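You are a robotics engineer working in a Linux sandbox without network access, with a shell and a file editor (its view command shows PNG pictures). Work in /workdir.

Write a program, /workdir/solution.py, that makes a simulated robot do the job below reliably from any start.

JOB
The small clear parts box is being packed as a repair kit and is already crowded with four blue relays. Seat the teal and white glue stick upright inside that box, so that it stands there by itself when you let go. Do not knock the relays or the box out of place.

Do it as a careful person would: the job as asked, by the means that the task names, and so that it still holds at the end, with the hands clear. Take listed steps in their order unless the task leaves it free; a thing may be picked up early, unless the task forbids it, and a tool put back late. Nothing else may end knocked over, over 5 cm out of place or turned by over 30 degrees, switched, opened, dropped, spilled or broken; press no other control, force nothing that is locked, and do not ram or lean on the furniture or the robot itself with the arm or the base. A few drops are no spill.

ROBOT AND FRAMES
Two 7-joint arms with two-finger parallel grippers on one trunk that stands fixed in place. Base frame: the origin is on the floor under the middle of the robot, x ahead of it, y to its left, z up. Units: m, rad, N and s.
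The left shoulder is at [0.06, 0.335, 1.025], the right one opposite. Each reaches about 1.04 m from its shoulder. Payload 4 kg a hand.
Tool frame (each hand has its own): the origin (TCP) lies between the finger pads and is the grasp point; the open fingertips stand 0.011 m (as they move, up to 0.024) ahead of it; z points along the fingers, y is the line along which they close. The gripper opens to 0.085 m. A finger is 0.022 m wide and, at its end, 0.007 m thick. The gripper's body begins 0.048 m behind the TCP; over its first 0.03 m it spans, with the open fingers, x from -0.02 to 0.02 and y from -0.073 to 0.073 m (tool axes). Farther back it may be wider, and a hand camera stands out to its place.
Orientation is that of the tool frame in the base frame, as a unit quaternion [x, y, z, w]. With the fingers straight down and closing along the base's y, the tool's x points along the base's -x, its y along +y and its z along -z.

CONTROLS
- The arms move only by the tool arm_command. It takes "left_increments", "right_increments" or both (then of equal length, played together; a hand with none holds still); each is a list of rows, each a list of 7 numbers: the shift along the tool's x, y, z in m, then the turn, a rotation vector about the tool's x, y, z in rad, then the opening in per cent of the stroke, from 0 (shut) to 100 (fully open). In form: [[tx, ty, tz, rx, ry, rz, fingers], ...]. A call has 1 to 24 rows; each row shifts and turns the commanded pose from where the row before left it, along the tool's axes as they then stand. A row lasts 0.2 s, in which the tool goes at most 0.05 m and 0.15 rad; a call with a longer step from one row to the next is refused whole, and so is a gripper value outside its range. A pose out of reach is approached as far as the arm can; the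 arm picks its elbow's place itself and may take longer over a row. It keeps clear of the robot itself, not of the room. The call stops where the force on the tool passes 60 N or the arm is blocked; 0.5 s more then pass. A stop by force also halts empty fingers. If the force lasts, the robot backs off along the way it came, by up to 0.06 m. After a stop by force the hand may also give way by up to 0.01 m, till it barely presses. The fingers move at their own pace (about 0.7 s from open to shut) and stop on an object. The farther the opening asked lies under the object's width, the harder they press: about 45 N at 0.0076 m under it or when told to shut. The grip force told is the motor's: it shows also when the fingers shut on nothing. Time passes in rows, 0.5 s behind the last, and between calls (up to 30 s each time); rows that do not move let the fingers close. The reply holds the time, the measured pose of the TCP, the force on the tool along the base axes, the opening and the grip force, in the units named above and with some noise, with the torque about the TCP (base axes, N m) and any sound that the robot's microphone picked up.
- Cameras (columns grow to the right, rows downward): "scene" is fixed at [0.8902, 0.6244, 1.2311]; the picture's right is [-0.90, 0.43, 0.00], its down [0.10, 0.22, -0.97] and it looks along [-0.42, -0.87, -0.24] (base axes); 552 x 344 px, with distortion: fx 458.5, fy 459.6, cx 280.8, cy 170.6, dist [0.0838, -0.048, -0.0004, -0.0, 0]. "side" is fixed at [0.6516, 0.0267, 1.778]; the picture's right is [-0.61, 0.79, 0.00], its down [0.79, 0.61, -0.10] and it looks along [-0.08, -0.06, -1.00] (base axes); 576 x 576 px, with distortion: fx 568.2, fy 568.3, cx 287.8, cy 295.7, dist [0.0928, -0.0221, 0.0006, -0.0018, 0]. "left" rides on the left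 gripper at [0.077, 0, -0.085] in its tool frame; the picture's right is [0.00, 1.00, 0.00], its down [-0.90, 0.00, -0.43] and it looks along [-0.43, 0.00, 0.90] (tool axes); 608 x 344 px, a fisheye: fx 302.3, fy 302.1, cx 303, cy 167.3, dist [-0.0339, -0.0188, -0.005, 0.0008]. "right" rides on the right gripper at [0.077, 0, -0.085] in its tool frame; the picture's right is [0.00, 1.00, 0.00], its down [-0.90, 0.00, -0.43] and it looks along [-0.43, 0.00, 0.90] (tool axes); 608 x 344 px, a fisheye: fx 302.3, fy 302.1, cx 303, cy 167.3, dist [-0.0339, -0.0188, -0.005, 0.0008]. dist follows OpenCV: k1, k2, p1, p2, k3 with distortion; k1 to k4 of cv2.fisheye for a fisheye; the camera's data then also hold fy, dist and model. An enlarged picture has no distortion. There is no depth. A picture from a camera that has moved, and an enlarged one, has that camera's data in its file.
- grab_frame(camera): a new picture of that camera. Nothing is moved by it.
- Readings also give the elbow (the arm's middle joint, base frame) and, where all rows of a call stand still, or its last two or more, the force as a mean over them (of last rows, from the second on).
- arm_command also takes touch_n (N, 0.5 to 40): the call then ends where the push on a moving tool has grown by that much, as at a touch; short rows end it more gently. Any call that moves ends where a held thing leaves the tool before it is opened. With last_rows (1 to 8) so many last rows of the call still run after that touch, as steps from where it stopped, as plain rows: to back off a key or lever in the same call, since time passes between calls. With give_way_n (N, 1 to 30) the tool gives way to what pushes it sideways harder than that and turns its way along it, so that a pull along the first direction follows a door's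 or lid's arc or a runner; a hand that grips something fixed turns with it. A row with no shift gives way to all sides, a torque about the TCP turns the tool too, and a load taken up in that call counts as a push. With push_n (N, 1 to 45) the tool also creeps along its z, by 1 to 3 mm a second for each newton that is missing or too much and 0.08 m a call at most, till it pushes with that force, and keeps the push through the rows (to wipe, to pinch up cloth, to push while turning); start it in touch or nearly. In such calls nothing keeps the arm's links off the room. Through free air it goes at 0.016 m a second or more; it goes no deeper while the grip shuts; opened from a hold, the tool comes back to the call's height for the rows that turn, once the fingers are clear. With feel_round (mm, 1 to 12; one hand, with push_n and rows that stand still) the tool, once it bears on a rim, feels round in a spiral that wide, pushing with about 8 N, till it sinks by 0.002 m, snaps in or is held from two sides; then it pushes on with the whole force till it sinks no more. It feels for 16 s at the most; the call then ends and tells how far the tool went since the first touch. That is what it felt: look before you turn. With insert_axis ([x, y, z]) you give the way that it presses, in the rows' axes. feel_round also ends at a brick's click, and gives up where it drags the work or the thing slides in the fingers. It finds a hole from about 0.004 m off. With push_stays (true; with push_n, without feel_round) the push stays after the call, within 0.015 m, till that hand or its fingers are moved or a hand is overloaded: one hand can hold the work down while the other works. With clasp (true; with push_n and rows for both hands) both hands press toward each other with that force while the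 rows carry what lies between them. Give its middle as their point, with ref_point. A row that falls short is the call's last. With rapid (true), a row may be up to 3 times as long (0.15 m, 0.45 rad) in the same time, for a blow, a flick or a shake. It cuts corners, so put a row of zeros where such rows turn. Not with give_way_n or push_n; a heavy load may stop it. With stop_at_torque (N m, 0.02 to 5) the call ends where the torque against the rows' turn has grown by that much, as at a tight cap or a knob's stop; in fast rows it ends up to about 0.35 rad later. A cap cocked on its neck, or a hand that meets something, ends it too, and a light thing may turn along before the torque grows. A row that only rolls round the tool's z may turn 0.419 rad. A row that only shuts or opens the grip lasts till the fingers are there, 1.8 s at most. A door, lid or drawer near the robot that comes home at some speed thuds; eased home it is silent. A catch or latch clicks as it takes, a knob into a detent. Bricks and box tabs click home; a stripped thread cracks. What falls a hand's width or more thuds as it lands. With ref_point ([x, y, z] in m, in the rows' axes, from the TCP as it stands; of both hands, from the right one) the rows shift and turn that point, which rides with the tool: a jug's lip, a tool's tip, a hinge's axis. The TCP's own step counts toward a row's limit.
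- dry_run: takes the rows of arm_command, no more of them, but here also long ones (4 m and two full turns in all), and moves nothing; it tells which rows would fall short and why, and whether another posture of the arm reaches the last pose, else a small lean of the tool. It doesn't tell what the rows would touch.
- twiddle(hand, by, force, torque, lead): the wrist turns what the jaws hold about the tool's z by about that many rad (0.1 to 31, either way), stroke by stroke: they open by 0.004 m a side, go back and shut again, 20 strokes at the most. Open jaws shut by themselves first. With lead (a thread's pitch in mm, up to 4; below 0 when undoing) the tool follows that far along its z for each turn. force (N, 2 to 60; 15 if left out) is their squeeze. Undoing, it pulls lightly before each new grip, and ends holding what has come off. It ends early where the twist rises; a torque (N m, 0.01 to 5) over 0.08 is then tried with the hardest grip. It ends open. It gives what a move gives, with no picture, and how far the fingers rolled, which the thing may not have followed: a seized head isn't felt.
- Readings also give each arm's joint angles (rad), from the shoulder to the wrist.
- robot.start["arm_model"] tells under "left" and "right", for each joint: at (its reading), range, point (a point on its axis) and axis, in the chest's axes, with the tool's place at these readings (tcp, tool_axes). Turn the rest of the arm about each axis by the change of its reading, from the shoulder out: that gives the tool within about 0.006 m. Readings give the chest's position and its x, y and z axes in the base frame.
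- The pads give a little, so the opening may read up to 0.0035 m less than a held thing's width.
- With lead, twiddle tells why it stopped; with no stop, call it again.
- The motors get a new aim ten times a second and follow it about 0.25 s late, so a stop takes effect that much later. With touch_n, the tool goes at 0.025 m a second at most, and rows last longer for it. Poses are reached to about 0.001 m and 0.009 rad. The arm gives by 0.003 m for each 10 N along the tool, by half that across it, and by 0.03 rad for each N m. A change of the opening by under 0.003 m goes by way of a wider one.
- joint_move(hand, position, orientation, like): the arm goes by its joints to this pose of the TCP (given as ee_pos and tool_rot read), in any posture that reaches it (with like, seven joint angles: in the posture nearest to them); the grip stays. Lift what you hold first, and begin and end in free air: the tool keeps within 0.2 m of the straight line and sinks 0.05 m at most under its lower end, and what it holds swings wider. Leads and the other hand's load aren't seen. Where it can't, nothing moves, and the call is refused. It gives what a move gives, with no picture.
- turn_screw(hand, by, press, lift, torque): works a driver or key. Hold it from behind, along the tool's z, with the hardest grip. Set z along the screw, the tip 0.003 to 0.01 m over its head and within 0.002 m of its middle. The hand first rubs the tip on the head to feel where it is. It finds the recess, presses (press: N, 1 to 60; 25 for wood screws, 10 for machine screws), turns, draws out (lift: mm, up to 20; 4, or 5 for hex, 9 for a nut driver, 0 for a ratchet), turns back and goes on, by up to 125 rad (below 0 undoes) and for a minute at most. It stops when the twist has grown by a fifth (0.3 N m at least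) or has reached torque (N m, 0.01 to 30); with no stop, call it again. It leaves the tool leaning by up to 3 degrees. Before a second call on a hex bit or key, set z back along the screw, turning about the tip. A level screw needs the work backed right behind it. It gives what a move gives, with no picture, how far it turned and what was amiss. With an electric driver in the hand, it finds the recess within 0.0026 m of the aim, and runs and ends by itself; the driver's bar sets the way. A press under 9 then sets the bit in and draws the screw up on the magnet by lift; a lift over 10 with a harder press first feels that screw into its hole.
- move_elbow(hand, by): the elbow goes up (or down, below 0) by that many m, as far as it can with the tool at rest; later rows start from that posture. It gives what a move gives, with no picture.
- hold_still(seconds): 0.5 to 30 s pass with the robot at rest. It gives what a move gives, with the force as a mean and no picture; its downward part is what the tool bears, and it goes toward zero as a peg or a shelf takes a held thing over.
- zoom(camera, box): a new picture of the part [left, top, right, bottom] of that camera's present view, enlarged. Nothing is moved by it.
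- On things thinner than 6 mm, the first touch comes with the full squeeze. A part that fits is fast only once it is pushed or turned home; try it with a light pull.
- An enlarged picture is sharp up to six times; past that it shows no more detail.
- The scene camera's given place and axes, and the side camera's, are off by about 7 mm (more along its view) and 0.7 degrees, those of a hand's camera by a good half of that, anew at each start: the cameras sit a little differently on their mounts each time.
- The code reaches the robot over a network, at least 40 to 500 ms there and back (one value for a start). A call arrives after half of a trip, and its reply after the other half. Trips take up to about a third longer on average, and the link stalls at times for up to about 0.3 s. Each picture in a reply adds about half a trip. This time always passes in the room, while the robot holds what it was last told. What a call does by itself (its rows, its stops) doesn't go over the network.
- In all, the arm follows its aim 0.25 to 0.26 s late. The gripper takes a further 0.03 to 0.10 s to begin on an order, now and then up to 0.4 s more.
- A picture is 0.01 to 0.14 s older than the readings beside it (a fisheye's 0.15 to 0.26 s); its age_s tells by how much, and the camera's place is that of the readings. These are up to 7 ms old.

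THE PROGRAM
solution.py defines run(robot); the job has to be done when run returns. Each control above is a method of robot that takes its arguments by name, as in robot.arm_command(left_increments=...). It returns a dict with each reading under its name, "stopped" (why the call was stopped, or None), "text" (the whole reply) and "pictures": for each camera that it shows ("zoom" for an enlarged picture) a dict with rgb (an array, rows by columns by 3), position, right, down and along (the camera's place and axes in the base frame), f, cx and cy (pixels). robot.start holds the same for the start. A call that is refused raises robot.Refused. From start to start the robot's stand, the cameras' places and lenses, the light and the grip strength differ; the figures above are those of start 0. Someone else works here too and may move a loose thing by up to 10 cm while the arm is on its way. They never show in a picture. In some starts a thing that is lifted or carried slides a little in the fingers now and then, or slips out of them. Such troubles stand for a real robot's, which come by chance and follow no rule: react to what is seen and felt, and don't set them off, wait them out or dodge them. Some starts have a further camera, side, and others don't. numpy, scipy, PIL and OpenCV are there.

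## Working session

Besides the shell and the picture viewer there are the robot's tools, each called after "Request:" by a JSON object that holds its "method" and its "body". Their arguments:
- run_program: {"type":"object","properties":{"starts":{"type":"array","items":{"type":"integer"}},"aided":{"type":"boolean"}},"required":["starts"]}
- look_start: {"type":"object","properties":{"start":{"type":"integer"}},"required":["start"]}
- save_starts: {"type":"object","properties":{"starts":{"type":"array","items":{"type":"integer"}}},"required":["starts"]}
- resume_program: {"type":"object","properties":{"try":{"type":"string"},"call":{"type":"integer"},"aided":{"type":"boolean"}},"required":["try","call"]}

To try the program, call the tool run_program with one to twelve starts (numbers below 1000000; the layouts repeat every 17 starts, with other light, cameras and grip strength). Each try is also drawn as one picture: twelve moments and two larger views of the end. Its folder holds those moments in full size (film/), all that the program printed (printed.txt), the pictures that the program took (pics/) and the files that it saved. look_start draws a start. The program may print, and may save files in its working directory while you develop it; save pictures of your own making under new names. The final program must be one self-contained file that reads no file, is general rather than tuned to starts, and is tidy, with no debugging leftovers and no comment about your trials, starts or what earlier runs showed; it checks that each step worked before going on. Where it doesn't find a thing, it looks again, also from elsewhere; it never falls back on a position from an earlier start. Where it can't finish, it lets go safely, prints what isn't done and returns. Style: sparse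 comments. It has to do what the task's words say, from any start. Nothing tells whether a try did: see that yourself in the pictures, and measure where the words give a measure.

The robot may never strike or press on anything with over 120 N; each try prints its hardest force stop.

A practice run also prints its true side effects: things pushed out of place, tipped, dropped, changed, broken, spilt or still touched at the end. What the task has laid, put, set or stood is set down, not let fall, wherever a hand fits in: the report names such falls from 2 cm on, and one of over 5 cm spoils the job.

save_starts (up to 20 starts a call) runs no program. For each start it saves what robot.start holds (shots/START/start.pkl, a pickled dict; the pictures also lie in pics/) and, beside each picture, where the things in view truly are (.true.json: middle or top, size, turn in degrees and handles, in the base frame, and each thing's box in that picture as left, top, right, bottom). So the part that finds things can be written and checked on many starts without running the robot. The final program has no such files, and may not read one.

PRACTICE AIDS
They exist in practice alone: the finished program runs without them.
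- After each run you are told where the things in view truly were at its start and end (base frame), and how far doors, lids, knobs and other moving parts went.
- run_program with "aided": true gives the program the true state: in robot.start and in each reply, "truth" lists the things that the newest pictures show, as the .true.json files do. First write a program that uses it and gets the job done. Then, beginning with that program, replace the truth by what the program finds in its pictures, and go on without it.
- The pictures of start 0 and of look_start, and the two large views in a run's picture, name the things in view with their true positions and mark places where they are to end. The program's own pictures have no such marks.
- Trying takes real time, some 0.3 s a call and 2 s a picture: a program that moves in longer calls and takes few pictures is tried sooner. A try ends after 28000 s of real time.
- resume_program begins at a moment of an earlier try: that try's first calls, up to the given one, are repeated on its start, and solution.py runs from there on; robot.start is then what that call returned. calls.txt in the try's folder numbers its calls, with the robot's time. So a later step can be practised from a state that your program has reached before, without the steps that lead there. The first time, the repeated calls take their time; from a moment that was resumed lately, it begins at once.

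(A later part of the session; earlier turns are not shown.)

Request:
{"method": "run_program", "body": {"starts": [14,15,16,117,1018,20019,300020,421,5522,66023]}}

```text
start 14: the program ran to its end; ended at 112 s after 75 calls; force stops 0; side effects: none; picture: runs/008_start14/film.png
truly, at the start (base frame, m): glue stick middle [0.7, 0.02, 0.908], turned -90.0 degrees; clear parts box middle [0.82, -0.005, 0.885], turned -70.0 degrees; fn key middle [0.75, -0.211, 0.876], slid to -0.0 (shut 0.0, open 0.001); left ctrl key middle [0.757, -0.228, 0.876], slid to -0.0 (shut 0.0, open 0.001); left alt key middle [0.765, -0.246, 0.876], slid to -0.0 (shut 0.0, open 0.001); left shift key middle [0.771, -0.215, 0.876], slid to -0.0 (shut 0.0, open 0.001); menu key middle [0.773, -0.266, 0.876], slid to -0.0 (shut 0.0, open 0.001); z key middle [0.783, -0.243, 0.876], slid to -0.0 (shut 0.0, open 0.001); caps key middle [0.785, -0.204, 0.876], slid to -0.0 (shut 0.0, open 0.001)
truly, at the end (base frame, m): glue stick middle [0.817, -0.005, 0.91], turned -90.0 degrees; clear parts box middle [0.82, -0.005, 0.885], turned -70.0 degrees; fn key middle [0.75, -0.211, 0.876], slid to -0.0 (shut 0.0, open 0.001); left ctrl key middle [0.757, -0.228, 0.876], slid to -0.0 (shut 0.0, open 0.001); left alt key middle [0.765, -0.246, 0.876], slid to -0.0 (shut 0.0, open 0.001); left shift key middle [0.771, -0.215, 0.876], slid to -0.0 (shut 0.0, open 0.001); menu key middle [0.773, -0.266, 0.876], slid to -0.0 (shut 0.0, open 0.001); z key middle [0.783, -0.243, 0.876], slid to -0.0 (shut 0.0, open 0.001); caps key middle [0.785, -0.204, 0.876], slid to -0.0 (shut 0.0, open 0.001); x key middle [0.79, -0.261, 0.876], slid to -0.0 (shut 0.0, open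 0.001); a key middle [0.795, -0.228, 0.876], slid to -0.0 (shut 0.0, open 0.001); tab key middle [0.8, -0.195, 0.876], slid to -0.0 (shut 0.0, open 0.001); s key middle [0.803, -0.245, 0.876], slid to -0.0 (shut 0.0, open 0.001); c key middle [0.798, -0.278, 0.876], slid to -0.0 (shut 0.0, open 0.001); q key middle [0.809, -0.217, 0.876], slid to -0.0 (shut 0.0, open 0.001); d key middle [0.81, -0.263, 0.876], slid to -0.0 (shut 0.0, open 0.001)
truly, parts that move: fn key slides from 0 (shut) to 1 (open) mm: -0 at the start, -0 to -0 on the way, -0 at the end; left ctrl key slides from 0 (shut) to 1 (open) mm: -0 at the start, -0 to -0 on the way, -0 at the end; left alt key slides from 0 (shut) to 1 (open) mm: -0 at the start, -0 to -0 on the way, -0 at the end; left shift key slides from 0 (shut) to 1 (open) mm: -0 at the start, -0 to -0 on the way, -0 at the end; menu key slides from 0 (shut) to 1 (open) mm: -0 at the start, -0 to -0 on the way, -0 at the end; z key slides from 0 (shut) to 1 (open) mm: -0 at the start, -0 to -0 on the way, -0 at the end; caps key slides from 0 (shut) to 1 (open) mm: -0 at the start, -0 to -0 on the way, -0 at the end; x key slides from 0 (shut) to 1 (open) mm: -0 at the start, -0 to -0 on the way, -0 at the end

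start 15: the program ran to its end; ended at 109 s after 79 calls; force stops 0; side effects: none; picture: runs/008_start15/film.png
truly, at the start (base frame, m): glue stick middle [0.7, 0.02, 0.908], turned -90.0 degrees; clear parts box middle [0.82, -0.005, 0.885], turned -70.0 degrees; fn key middle [0.75, -0.211, 0.876], slid to -0.0 (shut 0.0, open 0.001); left ctrl key middle [0.757, -0.229, 0.876], slid to -0.0 (shut 0.0, open 0.001); left alt key middle [0.765, -0.246, 0.876], slid to -0.0 (shut 0.0, open 0.001); left shift key middle [0.771, -0.215, 0.876], slid to -0.0 (shut 0.0, open 0.001); menu key middle [0.773, -0.266, 0.876], slid to -0.0 (shut 0.0, open 0.001); blue relay middle [0.796, 0.002, 0.869], turned -90.0 degrees; z key middle [0.783, -0.244, 0.876], slid to -0.0 (shut 0.0, open 0.001)
truly, at the end (base frame, m): glue stick middle [0.818, -0.005, 0.91], turned -91.0 degrees; clear parts box middle [0.819, -0.005, 0.885], turned -70.0 degrees; fn key middle [0.75, -0.211, 0.876], slid to -0.0 (shut 0.0, open 0.001); left ctrl key middle [0.757, -0.229, 0.876], slid to -0.0 (shut 0.0, open 0.001); left alt key middle [0.765, -0.246, 0.876], slid to -0.0 (shut 0.0, open 0.001); left shift key middle [0.771, -0.215, 0.876], slid to -0.0 (shut 0.0, open 0.001); menu key middle [0.773, -0.266, 0.876], slid to -0.0 (shut 0.0, open 0.001); z key middle [0.783, -0.244, 0.876], slid to -0.0 (shut 0.0, open 0.001); caps key middle [0.785, -0.204, 0.876], slid to -0.0 (shut 0.0, open 0.001); x key middle [0.79, -0.261, 0.876], slid to -0.0 (shut 0.0, open 0.001); a key middle [0.795, -0.228, 0.876], slid to -0.0 (shut 0.0, open 0.001); tab key middle [0.8, -0.195, 0.876], slid to -0.0 (shut 0.0, open 0.001); s key middle [0.802, -0.245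, 0.876], slid to -0.0 (shut 0.0, open 0.001); c key middle [0.798, -0.278, 0.876], slid to -0.0 (shut 0.0, open 0.001); q key middle [0.809, -0.217, 0.876], slid to -0.0 (shut 0.0, open 0.001); d key middle [0.81, -0.263, 0.876], slid to -0.0 (shut 0.0, open 0.001)
truly, parts that move: fn key slides from 0 (shut) to 1 (open) mm: -0 at the start, -0 to -0 on the way, -0 at the end; left ctrl key slides from 0 (shut) to 1 (open) mm: -0 at the start, -0 to -0 on the way, -0 at the end; left alt key slides from 0 (shut) to 1 (open) mm: -0 at the start, -0 to -0 on the way, -0 at the end; left shift key slides from 0 (shut) to 1 (open) mm: -0 at the start, -0 to -0 on the way, -0 at the end; menu key slides from 0 (shut) to 1 (open) mm: -0 at the start, -0 to -0 on the way, -0 at the end; z key slides from 0 (shut) to 1 (open) mm: -0 at the start, -0 to -0 on the way, -0 at the end; caps key slides from 0 (shut) to 1 (open) mm: -0 at the start, -0 to -0 on the way, -0 at the end; x key slides from 0 (shut) to 1 (open) mm: -0 at the start, -0 to -0 on the way, -0 at the end

start 16: the program ran to its end; ended at 115 s after 75 calls; force stops 0; side effects: none; picture: runs/008_start16/film.png
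truly, at the start (base frame, m): glue stick middle [0.7, 0.02, 0.908], turned -90.0 degrees; clear parts box middle [0.82, -0.005, 0.885], turned -70.0 degrees; fn key middle [0.75, -0.211, 0.876], slid to -0.0 (shut 0.0, open 0.001); left ctrl key middle [0.757, -0.229, 0.876], slid to -0.0 (shut 0.0, open 0.001); left alt key middle [0.765, -0.246, 0.876], slid to -0.0 (shut 0.0, open 0.001); left shift key middle [0.771, -0.215, 0.876], slid to -0.0 (shut 0.0, open 0.001); menu key middle [0.773, -0.266, 0.876], slid to -0.0 (shut 0.0, open 0.001); caps key middle [0.785, -0.204, 0.876], slid to -0.0 (shut 0.0, open 0.001); z key middle [0.783, -0.244, 0.876], slid to -0.0 (shut 0.0, open 0.001)
truly, at the end (base frame, m): glue stick middle [0.818, -0.004, 0.91], turned -90.0 degrees; clear parts box middle [0.82, -0.005, 0.885], turned -70.0 degrees; fn key middle [0.75, -0.211, 0.876], slid to -0.0 (shut 0.0, open 0.001); left ctrl key middle [0.757, -0.229, 0.876], slid to -0.0 (shut 0.0, open 0.001); left alt key middle [0.765, -0.246, 0.876], slid to -0.0 (shut 0.0, open 0.001); left shift key middle [0.771, -0.215, 0.876], slid to -0.0 (shut 0.0, open 0.001); menu key middle [0.773, -0.266, 0.876], slid to -0.0 (shut 0.0, open 0.001); z key middle [0.783, -0.244, 0.876], slid to -0.0 (shut 0.0, open 0.001); caps key middle [0.785, -0.204, 0.876], slid to -0.0 (shut 0.0, open 0.001); x key middle [0.79, -0.261, 0.876], slid to -0.0 (shut 0.0, open 0.001); a key middle [0.795, -0.228, 0.876], slid to -0.0 (shut 0.0, open 0.001); tab key middle [0.8, -0.195, 0.876], slid to -0.0 (shut 0.0, open 0.001); s key middle [0.802, -0.245, 0.876], slid to -0.0 (shut 0.0, open 0.001); c key middle [0.798, -0.278, 0.876], slid to -0.0 (shut 0.0, open 0.001); q key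 middle [0.809, -0.217, 0.876], slid to -0.0 (shut 0.0, open 0.001); d key middle [0.81, -0.263, 0.876], slid to -0.0 (shut 0.0, open 0.001)
truly, parts that move: fn key slides from 0 (shut) to 1 (open) mm: -0 at the start, -0 to -0 on the way, -0 at the end; left ctrl key slides from 0 (shut) to 1 (open) mm: -0 at the start, -0 to -0 on the way, -0 at the end; left alt key slides from 0 (shut) to 1 (open) mm: -0 at the start, -0 to -0 on the way, -0 at the end; left shift key slides from 0 (shut) to 1 (open) mm: -0 at the start, -0 to -0 on the way, -0 at the end; menu key slides from 0 (shut) to 1 (open) mm: -0 at the start, -0 to -0 on the way, -0 at the end; caps key slides from 0 (shut) to 1 (open) mm: -0 at the start, -0 to -0 on the way, -0 at the end; z key slides from 0 (shut) to 1 (open) mm: -0 at the start, -0 to -0 on the way, -0 at the end; x key slides from 0 (shut) to 1 (open) mm: -0 at the start, -0 to -0 on the way, -0 at the end

start 117: the program ran to its end; ended at 120 s after 75 calls; force stops 0; side effects: none; picture: runs/008_start117/film.png
truly, at the start (base frame, m): glue stick middle [0.7, 0.02, 0.908], turned -90.0 degrees; clear parts box middle [0.82, -0.005, 0.885], turned -70.0 degrees
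truly, at the end (base frame, m): glue stick middle [0.819, -0.002, 0.91], turned -90.0 degrees; clear parts box middle [0.819, -0.005, 0.885], turned -70.0 degrees; fn key middle [0.75, -0.211, 0.876], slid to -0.0 (shut 0.0, open 0.001); left ctrl key middle [0.757, -0.229, 0.876], slid to -0.0 (shut 0.0, open 0.001); left alt key middle [0.765, -0.246, 0.876], slid to -0.0 (shut 0.0, open 0.001); left shift key middle [0.771, -0.215, 0.876], slid to -0.0 (shut 0.0, open 0.001); menu key middle [0.773, -0.266, 0.876], slid to -0.0 (shut 0.0, open 0.001); z key middle [0.783, -0.244, 0.876], slid to -0.0 (shut 0.0, open 0.001); caps key middle [0.785, -0.204, 0.876], slid to -0.0 (shut 0.0, open 0.001); x key middle [0.79, -0.261, 0.876], slid to -0.0 (shut 0.0, open 0.001); a key middle [0.795, -0.228, 0.876], slid to -0.0 (shut 0.0, open 0.001); tab key middle [0.8, -0.195, 0.876], slid to -0.0 (shut 0.0, open 0.001); s key middle [0.802, -0.245, 0.876], slid to -0.0 (shut 0.0, open 0.001); c key middle [0.798, -0.278, 0.876], slid to -0.0 (shut 0.0, open 0.001); q key middle [0.809, -0.217, 0.876], slid to -0.0 (shut 0.0, open 0.001); d key middle [0.81, -0.263, 0.876], slid to -0.0 (shut 0.0, open 0.001)
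truly, parts that move: fn key slides from 0 (shut) to 1 (open) mm: -0 at the start, -0 to -0 on the way, -0 at the end; left ctrl key slides from 0 (shut) to 1 (open) mm: -0 at the start, -0 to -0 on the way, -0 at the end; left alt key slides from 0 (shut) to 1 (open) mm: -0 at the start, -0 to -0 on the way, -0 at the end; left shift key slides from 0 (shut) to 1 (open) mm: -0 at the start, -0 to -0 on the way, -0 at the end; menu key slides from 0 (shut) to 1 (open) mm: -0 at the start, -0 to -0 on the way, -0 at the end; z key slides from 0 (shut) to 1 (open) mm: -0 at the start, -0 to -0 on the way, -0 at the end; caps key slides from 0 (shut) to 1 (open) mm: -0 at the start, -0 to -0 on the way, -0 at the end; x key slides from 0 (shut) to 1 (open) mm: -0 at the start, -0 to -0 on the way, -0 at the end

start 1018: the program ran to its end; ended at 112 s after 75 calls; force stops 0; side effects: none; picture: runs/008_start1018/film.png
truly, at the start (base frame, m): glue stick middle [0.7, 0.02, 0.908], turned -90.0 degrees; clear parts box middle [0.82, -0.005, 0.885], turned -70.0 degrees; fn key middle [0.75, -0.211, 0.876], slid to -0.0 (shut 0.0, open 0.001); left ctrl key middle [0.757, -0.228, 0.876], slid to -0.0 (shut 0.0, open 0.001); left shift key middle [0.771, -0.215, 0.876], slid to -0.0 (shut 0.0, open 0.001); left alt key middle [0.765, -0.246, 0.876], slid to -0.0 (shut 0.0, open 0.001); caps key middle [0.785, -0.204, 0.876], slid to -0.0 (shut 0.0, open 0.001); menu key middle [0.773, -0.266, 0.876], slid to -0.0 (shut 0.0, open 0.001); z key middle [0.783, -0.243, 0.876], slid to -0.0 (shut 0.0, open 0.001); tab key middle [0.8, -0.195, 0.876], slid to -0.0 (shut 0.0, open 0.001); a key middle [0.795, -0.228, 0.876], slid to -0.0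 (shut 0.0, open 0.001); x key middle [0.79, -0.261, 0.876], slid to -0.0 (shut 0.0, open 0.001); backtick key middle [0.814, -0.184, 0.876], slid to -0.0 (shut 0.0, open 0.001); q key middle [0.809, -0.217, 0.876], slid to -0.0 (shut 0.0, open 0.001); s key middle [0.803, -0.245, 0.876], slid to -0.0 (shut 0.0, open 0.001); blue relay middle [0.796, 0.002, 0.869], turned -90.0 degrees
truly, at the end (base frame, m): glue stick middle [0.818, -0.005, 0.91], turned -96.0 degrees; clear parts box middle [0.82, -0.005, 0.885], turned -70.0 degrees; fn key middle [0.75, -0.211, 0.876], slid to -0.0 (shut 0.0, open 0.001); left ctrl key middle [0.757, -0.228, 0.876], slid to -0.0 (shut 0.0, open 0.001); left alt key middle [0.765, -0.246, 0.876], slid to -0.0 (shut 0.0, open 0.001); left shift key middle [0.771, -0.215, 0.876], slid to -0.0 (shut 0.0, open 0.001); menu key middle [0.773, -0.266, 0.876], slid to -0.0 (shut 0.0, open 0.001); z key middle [0.783, -0.243, 0.876], slid to -0.0 (shut 0.0, open 0.001); caps key middle [0.785, -0.204, 0.876], slid to -0.0 (shut 0.0, open 0.001); x key middle [0.79, -0.261, 0.876], slid to -0.0 (shut 0.0, open 0.001); a key middle [0.795, -0.228, 0.876], slid to -0.0 (shut 0.0, open 0.001); tab key middle [0.8, -0.195, 0.876], slid to -0.0 (shut 0.0, open 0.001); s key middle [0.803, -0.245, 0.876], slid to -0.0 (shut 0.0, open 0.001); c key middle [0.798, -0.278, 0.876], slid to -0.0 (shut 0.0, open 0.001); q key middle [0.809, -0.217, 0.876], slid to -0.0 (shut 0.0, open 0.001); d key middle [0.81, -0.263, 0.876], slid to -0.0 (shut 0.0, open 0.001)
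truly, parts that move: fn key slides from 0 (shut) to 1 (open) mm: -0 at the start, -0 to -0 on the way, -0 at the end; left ctrl key slides from 0 (shut) to 1 (open) mm: -0 at the start, -0 to -0 on the way, -0 at the end; left shift key slides from 0 (shut) to 1 (open) mm: -0 at the start, -0 to -0 on the way, -0 at the end; left alt key slides from 0 (shut) to 1 (open) mm: -0 at the start, -0 to -0 on the way, -0 at the end; caps key slides from 0 (shut) to 1 (open) mm: -0 at the start, -0 to -0 on the way, -0 at the end; menu key slides from 0 (shut) to 1 (open) mm: -0 at the start, -0 to -0 on the way, -0 at the end; z key slides from 0 (shut) to 1 (open) mm: -0 at the start, -0 to -0 on the way, -0 at the end; tab key slides from 0 (shut) to 1 (open) mm: -0 at the start, -0 to -0 on the way, -0 at the end

start 20019: the program ran to its end; ended at 107 s after 79 calls; force stops 0; side effects: none; picture: runs/008_start20019/film.png
truly, at the start (base frame, m): glue stick middle [0.75, 0.02, 0.908], turned -90.0 degrees; clear parts box middle [0.87, -0.005, 0.885], turned -70.0 degrees; fn key middle [0.8, -0.211, 0.876], slid to -0.0 (shut 0.0, open 0.001); left ctrl key middle [0.807, -0.229, 0.876], slid to -0.0 (shut 0.0, open 0.001); left shift key middle [0.821, -0.215, 0.876], slid to -0.0 (shut 0.0, open 0.001); left alt key middle [0.815, -0.246, 0.876], slid to -0.0 (shut 0.0, open 0.001)
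truly, at the end (base frame, m): glue stick middle [0.868, -0.004, 0.91], turned -90.0 degrees; clear parts box middle [0.87, -0.005, 0.885], turned -70.0 degrees; fn key middle [0.8, -0.211, 0.876], slid to -0.0 (shut 0.0, open 0.001); left ctrl key middle [0.807, -0.229, 0.876], slid to -0.0 (shut 0.0, open 0.001); left alt key middle [0.815, -0.246, 0.876], slid to -0.0 (shut 0.0, open 0.001); left shift key middle [0.821, -0.215, 0.876], slid to -0.0 (shut 0.0, open 0.001); menu key middle [0.823, -0.266, 0.876], slid to -0.0 (shut 0.0, open 0.001); z key middle [0.833, -0.244, 0.876], slid to -0.0 (shut 0.0, open 0.001); caps key middle [0.835, -0.204, 0.876], slid to -0.0 (shut 0.0, open 0.001); x key middle [0.84, -0.261, 0.876], slid to -0.0 (shut 0.0, open 0.001); a key middle [0.845, -0.228, 0.876], slid to -0.0 (shut 0.0, open 0.001); tab key middle [0.85, -0.195, 0.876], slid to -0.0 (shut 0.0, open 0.001); s key middle [0.852, -0.245, 0.876], slid to -0.0 (shut 0.0, open 0.001); c key middle [0.848, -0.278, 0.876], slid to -0.0 (shut 0.0, open 0.001); q key middle [0.859, -0.217, 0.876], slid to -0.0 (shut 0.0, open 0.001); d key middle [0.86, -0.263, 0.876], slid to -0.0 (shut 0.0, open 0.001)
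truly, parts that move: fn key slides from 0 (shut) to 1 (open) mm: -0 at the start, -0 to -0 on the way, -0 at the end; left ctrl key slides from 0 (shut) to 1 (open) mm: -0 at the start, -0 to -0 on the way, -0 at the end; left shift key slides from 0 (shut) to 1 (open) mm: -0 at the start, -0 to -0 on the way, -0 at the end; left alt key slides from 0 (shut) to 1 (open) mm: -0 at the start, -0 to -0 on the way, -0 at the end; menu key slides from 0 (shut) to 1 (open) mm: -0 at the start, -0 to -0 on the way, -0 at the end; z key slides from 0 (shut) to 1 (open) mm: -0 at the start, -0 to -0 on the way, -0 at the end; caps key slides from 0 (shut) to 1 (open) mm: -0 at the start, -0 to -0 on the way, -0 at the end; x key slides from 0 (shut) to 1 (open) mm: -0 at the start, -0 to -0 on the way, -0 at the end

start 300020: the program ran to its end; ended at 108 s after 75 calls; force stops 0; side effects: none; picture: runs/008_start300020/film.png
truly, at the start (base frame, m): glue stick middle [0.75, 0.02, 0.908], turned -90.0 degrees; clear parts box middle [0.87, -0.005, 0.885], turned -70.0 degrees
truly, at the end (base frame, m): glue stick middle [0.868, -0.004, 0.91], turned -90.0 degrees; clear parts box middle [0.87, -0.005, 0.885], turned -70.0 degrees; fn key middle [0.8, -0.211, 0.876], slid to -0.0 (shut 0.0, open 0.001); left ctrl key middle [0.807, -0.228, 0.876], slid to -0.0 (shut 0.0, open 0.001); left alt key middle [0.815, -0.246, 0.876], slid to -0.0 (shut 0.0, open 0.001); left shift key middle [0.821, -0.215, 0.876], slid to -0.0 (shut 0.0, open 0.001); menu key middle [0.823, -0.266, 0.876], slid to -0.0 (shut 0.0, open 0.001); z key middle [0.833, -0.243, 0.876], slid to -0.0 (shut 0.0, open 0.001); caps key middle [0.835, -0.204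, 0.876], slid to -0.0 (shut 0.0, open 0.001); x key middle [0.84, -0.261, 0.876], slid to -0.0 (shut 0.0, open 0.001); a key middle [0.845, -0.228, 0.876], slid to -0.0 (shut 0.0, open 0.001); tab key middle [0.85, -0.195, 0.876], slid to -0.0 (shut 0.0, open 0.001); s key middle [0.853, -0.245, 0.876], slid to -0.0 (shut 0.0, open 0.001); c key middle [0.848, -0.278, 0.876], slid to -0.0 (shut 0.0, open 0.001); q key middle [0.859, -0.217, 0.876], slid to -0.0 (shut 0.0, open 0.001); d key middle [0.86, -0.263, 0.876], slid to -0.0 (shut 0.0, open 0.001)
truly, parts that move: fn key slides from 0 (shut) to 1 (open) mm: -0 at the start, -0 to -0 on the way, -0 at the end; left ctrl key slides from 0 (shut) to 1 (open) mm: -0 at the start, -0 to -0 on the way, -0 at the end; left alt key slides from 0 (shut) to 1 (open) mm: -0 at the start, -0 to -0 on the way, -0 at the end; left shift key slides from 0 (shut) to 1 (open) mm: -0 at the start, -0 to -0 on the way, -0 at the end; menu key slides from 0 (shut) to 1 (open) mm: -0 at the start, -0 to -0 on the way, -0 at the end; z key slides from 0 (shut) to 1 (open) mm: -0 at the start, -0 to -0 on the way, -0 at the end; caps key slides from 0 (shut) to 1 (open) mm: -0 at the start, -0 to -0 on the way, -0 at the end; x key slides from 0 (shut) to 1 (open) mm: -0 at the start, -0 to -0 on the way, -0 at the end

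start 421: the program ran to its end; ended at 114 s after 79 calls; force stops 0; side effects: none; picture: runs/008_start421/film.png
truly, at the start (base frame, m): glue stick middle [0.7, 0.02, 0.908], turned -90.0 degrees; clear parts box middle [0.82, -0.005, 0.885], turned -70.0 degrees; fn key middle [0.75, -0.211, 0.876], slid to -0.0 (shut 0.0, open 0.001); left ctrl key middle [0.757, -0.229, 0.876], slid to -0.0 (shut 0.0, open 0.001)
truly, at the end (base frame, m): glue stick middle [0.817, -0.003, 0.91], turned -90.0 degrees; clear parts box middle [0.819, -0.005, 0.885], turned -70.0 degrees; fn key middle [0.75, -0.211, 0.876], slid to -0.0 (shut 0.0, open 0.001); left ctrl key middle [0.757, -0.229, 0.876], slid to -0.0 (shut 0.0, open 0.001); left alt key middle [0.765, -0.246, 0.876], slid to -0.0 (shut 0.0, open 0.001); left shift key middle [0.771, -0.215, 0.876], slid to -0.0 (shut 0.0, open 0.001); menu key middle [0.773, -0.266, 0.876], slid to -0.0 (shut 0.0, open 0.001); z key middle [0.783, -0.244, 0.876], slid to -0.0 (shut 0.0, open 0.001); caps key middle [0.785, -0.204, 0.876], slid to -0.0 (shut 0.0, open 0.001); x key middle [0.79, -0.261, 0.876], slid to -0.0 (shut 0.0, open 0.001); a key middle [0.795, -0.228, 0.876], slid to -0.0 (shut 0.0, open 0.001); tab key middle [0.8, -0.195, 0.876], slid to -0.0 (shut 0.0, open 0.001); s key middle [0.802, -0.245, 0.876], slid to -0.0 (shut 0.0, open 0.001); c key middle [0.798, -0.278, 0.876], slid to -0.0 (shut 0.0, open 0.001); q key middle [0.809, -0.217, 0.876], slid to -0.0 (shut 0.0, open 0.001); d key middle [0.81, -0.263, 0.876], slid to -0.0 (shut 0.0, open 0.001)
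truly, parts that move: fn key slides from 0 (shut) to 1 (open) mm: -0 at the start, -0 to -0 on the way, -0 at the end; left ctrl key slides from 0 (shut) to 1 (open) mm: -0 at the start, -0 to -0 on the way, -0 at the end; left alt key slides from 0 (shut) to 1 (open) mm: -0 at the start, -0 to -0 on the way, -0 at the end; left shift key slides from 0 (shut) to 1 (open) mm: -0 at the start, -0 to -0 on the way, -0 at the end; menu key slides from 0 (shut) to 1 (open) mm: -0 at the start, -0 to -0 on the way, -0 at the end; z key slides from 0 (shut) to 1 (open) mm: -0 at the start, -0 to -0 on the way, -0 at the end; caps key slides from 0 (shut) to 1 (open) mm: -0 at the start, -0 to -0 on the way, -0 at the end; x key slides from 0 (shut) to 1 (open) mm: -0 at the start, -0 to -0 on the way, -0 at the end

start 5522: the program ran to its end; ended at 134 s after 75 calls; force stops 0; side effects: none; picture: runs/008_start5522/film.png
truly, at the start (base frame, m): glue stick middle [0.7, 0.02, 0.908], turned -90.0 degrees; clear parts box middle [0.82, -0.005, 0.885], turned -70.0 degrees; fn key middle [0.75, -0.211, 0.876], slid to -0.0 (shut 0.0, open 0.001); left ctrl key middle [0.757, -0.229, 0.876], slid to -0.0 (shut 0.0, open 0.001); left shift key middle [0.771, -0.215, 0.876], slid to -0.0 (shut 0.0, open 0.001); left alt key middle [0.765, -0.246, 0.876], slid to -0.0 (shut 0.0, open 0.001); caps key middle [0.785, -0.204, 0.876], slid to -0.0 (shut 0.0, open 0.001); menu key middle [0.773, -0.266, 0.876], slid to -0.0 (shut 0.0, open 0.001); z key middle [0.783, -0.244, 0.876], slid to -0.0 (shut 0.0, open 0.001); a key middle [0.795, -0.228, 0.876], slid to -0.0 (shut 0.0, open 0.001); tab key middle [0.8, -0.195, 0.876], slid to -0.0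 (shut 0.0, open 0.001); x key middle [0.79, -0.261, 0.876], slid to -0.0 (shut 0.0, open 0.001); s key middle [0.802, -0.245, 0.876], slid to -0.0 (shut 0.0, open 0.001); q key middle [0.809, -0.217, 0.876], slid to -0.0 (shut 0.0, open 0.001); c key middle [0.798, -0.278, 0.876], slid to -0.0 (shut 0.0, open 0.001); backtick key middle [0.814, -0.184, 0.876], slid to -0.0 (shut 0.0, open 0.001)
truly, at the end (base frame, m): glue stick middle [0.819, -0.004, 0.91], turned -90.0 degrees; clear parts box middle [0.819, -0.005, 0.885], turned -70.0 degrees; fn key middle [0.75, -0.211, 0.876], slid to -0.0 (shut 0.0, open 0.001); left ctrl key middle [0.757, -0.229, 0.876], slid to -0.0 (shut 0.0, open 0.001); left alt key middle [0.765, -0.246, 0.876], slid to -0.0 (shut 0.0, open 0.001); left shift key middle [0.771, -0.215, 0.876], slid to -0.0 (shut 0.0, open 0.001); menu key middle [0.773, -0.266, 0.876], slid to -0.0 (shut 0.0, open 0.001); z key middle [0.783, -0.244, 0.876], slid to -0.0 (shut 0.0, open 0.001); caps key middle [0.785, -0.204, 0.876], slid to -0.0 (shut 0.0, open 0.001); x key middle [0.79, -0.261, 0.876], slid to -0.0 (shut 0.0, open 0.001); a key middle [0.795, -0.228, 0.876], slid to -0.0 (shut 0.0, open 0.001); tab key middle [0.8, -0.195, 0.876], slid to -0.0 (shut 0.0, open 0.001); s key middle [0.802, -0.245, 0.876], slid to -0.0 (shut 0.0, open 0.001); c key middle [0.798, -0.278, 0.876], slid to -0.0 (shut 0.0, open 0.001); q key middle [0.809, -0.217, 0.876], slid to -0.0 (shut 0.0, open 0.001); d key middle [0.81, -0.263, 0.876], slid to -0.0 (shut 0.0, open 0.001)
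truly, parts that move: fn key slides from 0 (shut) to 1 (open) mm: -0 at the start, -0 to -0 on the way, -0 at the end; left ctrl key slides from 0 (shut) to 1 (open) mm: -0 at the start, -0 to -0 on the way, -0 at the end; left shift key slides from 0 (shut) to 1 (open) mm: -0 at the start, -0 to -0 on the way, -0 at the end; left alt key slides from 0 (shut) to 1 (open) mm: -0 at the start, -0 to -0 on the way, -0 at the end; caps key slides from 0 (shut) to 1 (open) mm: -0 at the start, -0 to -0 on the way, -0 at the end; menu key slides from 0 (shut) to 1 (open) mm: -0 at the start, -0 to -0 on the way, -0 at the end; z key slides from 0 (shut) to 1 (open) mm: -0 at the start, -0 to -0 on the way, -0 at the end; a key slides from 0 (shut) to 1 (open) mm: -0 at the start, -0 to -0 on the way, -0 at the end

start 66023: the program ran to its end; ended at 109 s after 75 calls; force stops 0; side effects: none; picture: runs/008_start66023/film.png
truly, at the start (base frame, m): glue stick middle [0.7, 0.02, 0.908], turned -90.0 degrees; clear parts box middle [0.82, -0.005, 0.885], turned -70.0 degrees
truly, at the end (base frame, m): glue stick middle [0.818, -0.004, 0.91], turned -90.0 degrees; clear parts box middle [0.82, -0.005, 0.885], turned -70.0 degrees; fn key middle [0.75, -0.211, 0.876], slid to -0.0 (shut 0.0, open 0.001); left ctrl key middle [0.757, -0.229, 0.876], slid to -0.0 (shut 0.0, open 0.001); left alt key middle [0.765, -0.246, 0.876], slid to -0.0 (shut 0.0, open 0.001); left shift key middle [0.771, -0.215, 0.876], slid to -0.0 (shut 0.0, open 0.001); menu key middle [0.773, -0.266, 0.876], slid to -0.0 (shut 0.0, open 0.001); z key middle [0.783, -0.244, 0.876], slid to -0.0 (shut 0.0, open 0.001); caps key middle [0.785, -0.204,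 0.876], slid to -0.0 (shut 0.0, open 0.001); x key middle [0.79, -0.261, 0.876], slid to -0.0 (shut 0.0, open 0.001); a key middle [0.795, -0.228, 0.876], slid to -0.0 (shut 0.0, open 0.001); tab key middle [0.8, -0.195, 0.876], slid to -0.0 (shut 0.0, open 0.001); s key middle [0.802, -0.245, 0.876], slid to -0.0 (shut 0.0, open 0.001); c key middle [0.798, -0.278, 0.876], slid to -0.0 (shut 0.0, open 0.001); q key middle [0.809, -0.217, 0.876], slid to -0.0 (shut 0.0, open 0.001); d key middle [0.81, -0.263, 0.876], slid to -0.0 (shut 0.0, open 0.001)
truly, parts that move: fn key slides from 0 (shut) to 1 (open) mm: -0 at the start, -0 to -0 on the way, -0 at the end; left ctrl key slides from 0 (shut) to 1 (open) mm: -0 at the start, -0 to -0 on the way, -0 at the end; left alt key slides from 0 (shut) to 1 (open) mm: -0 at the start, -0 to -0 on the way, -0 at the end; left shift key slides from 0 (shut) to 1 (open) mm: -0 at the start, -0 to -0 on the way, -0 at the end; menu key slides from 0 (shut) to 1 (open) mm: -0 at the start, -0 to -0 on the way, -0 at the end; z key slides from 0 (shut) to 1 (open) mm: -0 at the start, -0 to -0 on the way, -0 at the end; caps key slides from 0 (shut) to 1 (open) mm: -0 at the start, -0 to -0 on the way, -0 at the end; x key slides from 0 (shut) to 1 (open) mm: -0 at the start, -0 to -0 on the way, -0 at the end
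```

```bash
cd /workdir && for d in runs/008_*; do echo "== $d"; grep -E "^(HELD|END)" $d/dev.txt | cut -c1-100; done
```

```text
== runs/008_start1018
HELD foot-gap [ 0.7  0.2 66.5] x [-0.1  0.2 -4.4 -0.9  0.1  0.6  0.3 -0.2  0.3  0.2] [[138, 174], 11
HELD foot-gap [ 0.4 -0.1 19.8] x [-0.4  0.1  0.5  0.1 -0.   0.3  0.5 -0.2  0.1  0. ] [[148, 112], 79
HELD foot-gap [ 0.2 -0.6  0.7] x [-0.1 -0.1 -0.1  0.3  0.1  0.2  0.5 -0.1  0.1  0.3] [[146, 126], 90
END [ 0.4 -1.7  0.1] 0.01132272144007892
== runs/008_start117
HELD foot-gap [-0.4 -1.3 70. ] x [ 0.2 -0.2  0.2  0.9 -0.2 -0.2  0.5 -0.2 -0.1 -0.3] [[152, 84], 62,
HELD foot-gap [ 0.7  0.4 19.2] x [ 0.2 -0.   0.2 -0.5 -0.  -0.1  0.7 -0.2 -0.1 -0.2] [[160, 127], 80
HELD foot-gap [0.6 1.4 0.1] x [-0.2  0.   0.2  0.2  0.3 -0.1  0.8 -0.2  0.  -0. ] [[154, 138], 82, [
END [ 1.   0.8 -0.3] 0.01036718036920429
== runs/008_start14
HELD foot-gap [ 0.3  1.  69.7] x [-0.8  0.2 -0.8  0.6 -0.2 -0.1  0.6 -0.3  0.3 -0. ] [[156, 187], 12
HELD foot-gap [ 0.6 -0.2 20.1] x [ 0.2 -0.2  0.1 -0.4  0.1 -0.4  0.3 -0.4  0.2  0. ] [[153, 121], 79
HELD foot-gap [-0.6 -0.5  0.7] x [-0.2 -0.1  0.3 -0.1  0.1 -0.4  0.4 -0.3  0.1  0.2] [[151, 132], 89
END [-0.4 -1.1  0.7] 0.01209747302059374
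== runs/008_start15
HELD foot-gap [-0.1  1.1 67.3] x [-0.3  0.4 -2.6 -0.  -0.3 -0.1  0.5 -0.3  0.5  0.3] [[153, 183], 11
HELD foot-gap [ 1.  -0.6 19.2] x [-0.2 -0.  -0.1 -0.4 -0.  -0.2  0.5 -0.2  0.3  0.1] [[156, 117], 77
HELD foot-gap [ 0.4  0.5 19. ] x [ 0.1  0.5  0.2 -0.  -0.1 -0.3  0.5 -0.2  0.2  0.1] [[157, 120], 79
HELD foot-gap [-0.2 -0.8  0.3] x [ 0.1 -0.3  0.   0.1 -0.2 -0.2  0.4 -0.2  0.2  0.3] [[159, 132], 88
END [ 0.2 -1.5 -0. ] 0.011775628351383557
== runs/008_start16
HELD foot-gap [-1.1  0.4 71.9] x [-0.5  0.3  0.7  0.9 -0.   0.1 -0.  -0.4  0.3  0.2] [[155, 196], 11
HELD foot-gap [ 0.6  0.4 18.1] x [ 0.3 -0.1 -0.1 -0.2  0.4  0.4 -0.2 -0.3  0.3  0.1] [[155, 123], 77
HELD foot-gap [0.5 0.5 0.5] x [ 0.1  0.2 -0.  -0.2  0.3  0.1 -0.1 -0.2  0.1  0.2] [[153, 132], 86, [
END [ 0.1 -0.3 -0.1] 0.005140820909197562
== runs/008_start20019
HELD foot-gap [-0.5 -0.7 69. ] x [ 0.1 -0.8 -0.9  0.2  0.3 -0.4  0.5 -0.2 -0.  -0.2] [[145, 207], 11
HELD foot-gap [-0.3  1.  19.4] x [ 0.   0.1  0.1  0.1  0.4 -0.   0.4 -0.2 -0.1 -0.2] [[150, 122], 78
HELD foot-gap [-0.1  0.  19.3] x [-0.  -0.1 -0.  -0.1  0.5 -0.1  0.2 -0.3  0.1 -0.2] [[147, 123], 78
HELD foot-gap [0.  0.3 0.4] x [-0.   0.4 -0.  -0.   0.4  0.   0.2 -0.4  0.1  0.1] [[143, 142], 90, [
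END [ 0.3 -0.5 -0.1] 0.004412126797354184
== runs/008_start300020
HELD foot-gap [-0.7 -1.3 70.8] x [-0.3 -0.1  0.1  0.2  0.   0.6  0.7 -0.3  0.1 -0.3] [[172, 204], 12
HELD foot-gap [-0.6 -0.2 18.6] x [ 0.   0.1 -0.3  0.   0.   0.3  0.5 -0.4  0.1 -0.2] [[173, 121], 75
HELD foot-gap [-0.2 -0.3 -0.1] x [-0.  -0.1  0.5  0.1  0.   0.5  0.6 -0.5  0.1  0.1] [[175, 130], 76
END [-0.1 -1.1 -0.3] 0.012010172805001149
== runs/008_start421
HELD foot-gap [ 0.4 -0.6 70.9] x [-0.4  0.1  0.   0.6  0.1 -0.   0.6 -0.3  0.4  0.3] [[150, 191], 11
HELD foot-gap [ 1.1 -0.2 18.3] x [-0.   0.  -0.  -0.  -0.  -0.1  0.4 -0.3  0.3  0.2] [[155, 121], 75
HELD foot-gap [-0.  -0.3 17.9] x [ 0.  -0.2  0.1  0.   0.1 -0.1  0.4 -0.3  0.3  0.2] [[155, 121], 77
HELD foot-gap [-0.9  1.3  0.3] x [ 0.  -0.1 -0.1 -0.   0.3 -0.   0.4 -0.2  0.3  0.3] [[160, 135], 73
END [-0.6  0.2 -0.2] 0.011383079569912535
== runs/008_start5522
HELD foot-gap [ 0.8  0.7 70.6] x [-0.4  0.6  0.3  0.4 -0.3  0.   0.3 -0.3  0.3  0.3] [[229, 188], 11
HELD foot-gap [ 0.7  0.3 19. ] x [-0.1 -0.2 -0.2 -0.3 -0.3  0.3  0.2 -0.2  0.1  0.2] [[231, 119], 78
HELD foot-gap [1.5 0.1 0.7] x [ 0.1  0.1  0.1  0.1 -0.3 -0.   0.3 -0.2  0.1  0.3] [[248, 131], 89, [
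END [ 1.6 -0.7  0.2] 0.008701228102093273
== runs/008_start66023
HELD foot-gap [-1.   0.3 70.8] x [-0.6  0.1  0.5  0.4 -0.2 -0.5 -0.3 -0.2  0.6  0.4] [[165, 102], 54
HELD foot-gap [-0.6 -0.1 18.9] x [-0.1 -0.1  0.3 -0.3 -0.3 -0.5 -0.1 -0.1  0.4  0.4] [[173, 121], 80
HELD foot-gap [0.  0.3 0.1] x [-0.  -0.1 -0.1  0.4 -0.3 -0.4 -0.  -0.3  0.4  0.5] [[167, 133], 88, [
END [-0.2 -1.6 -0. ] 0.02457707918899728
```

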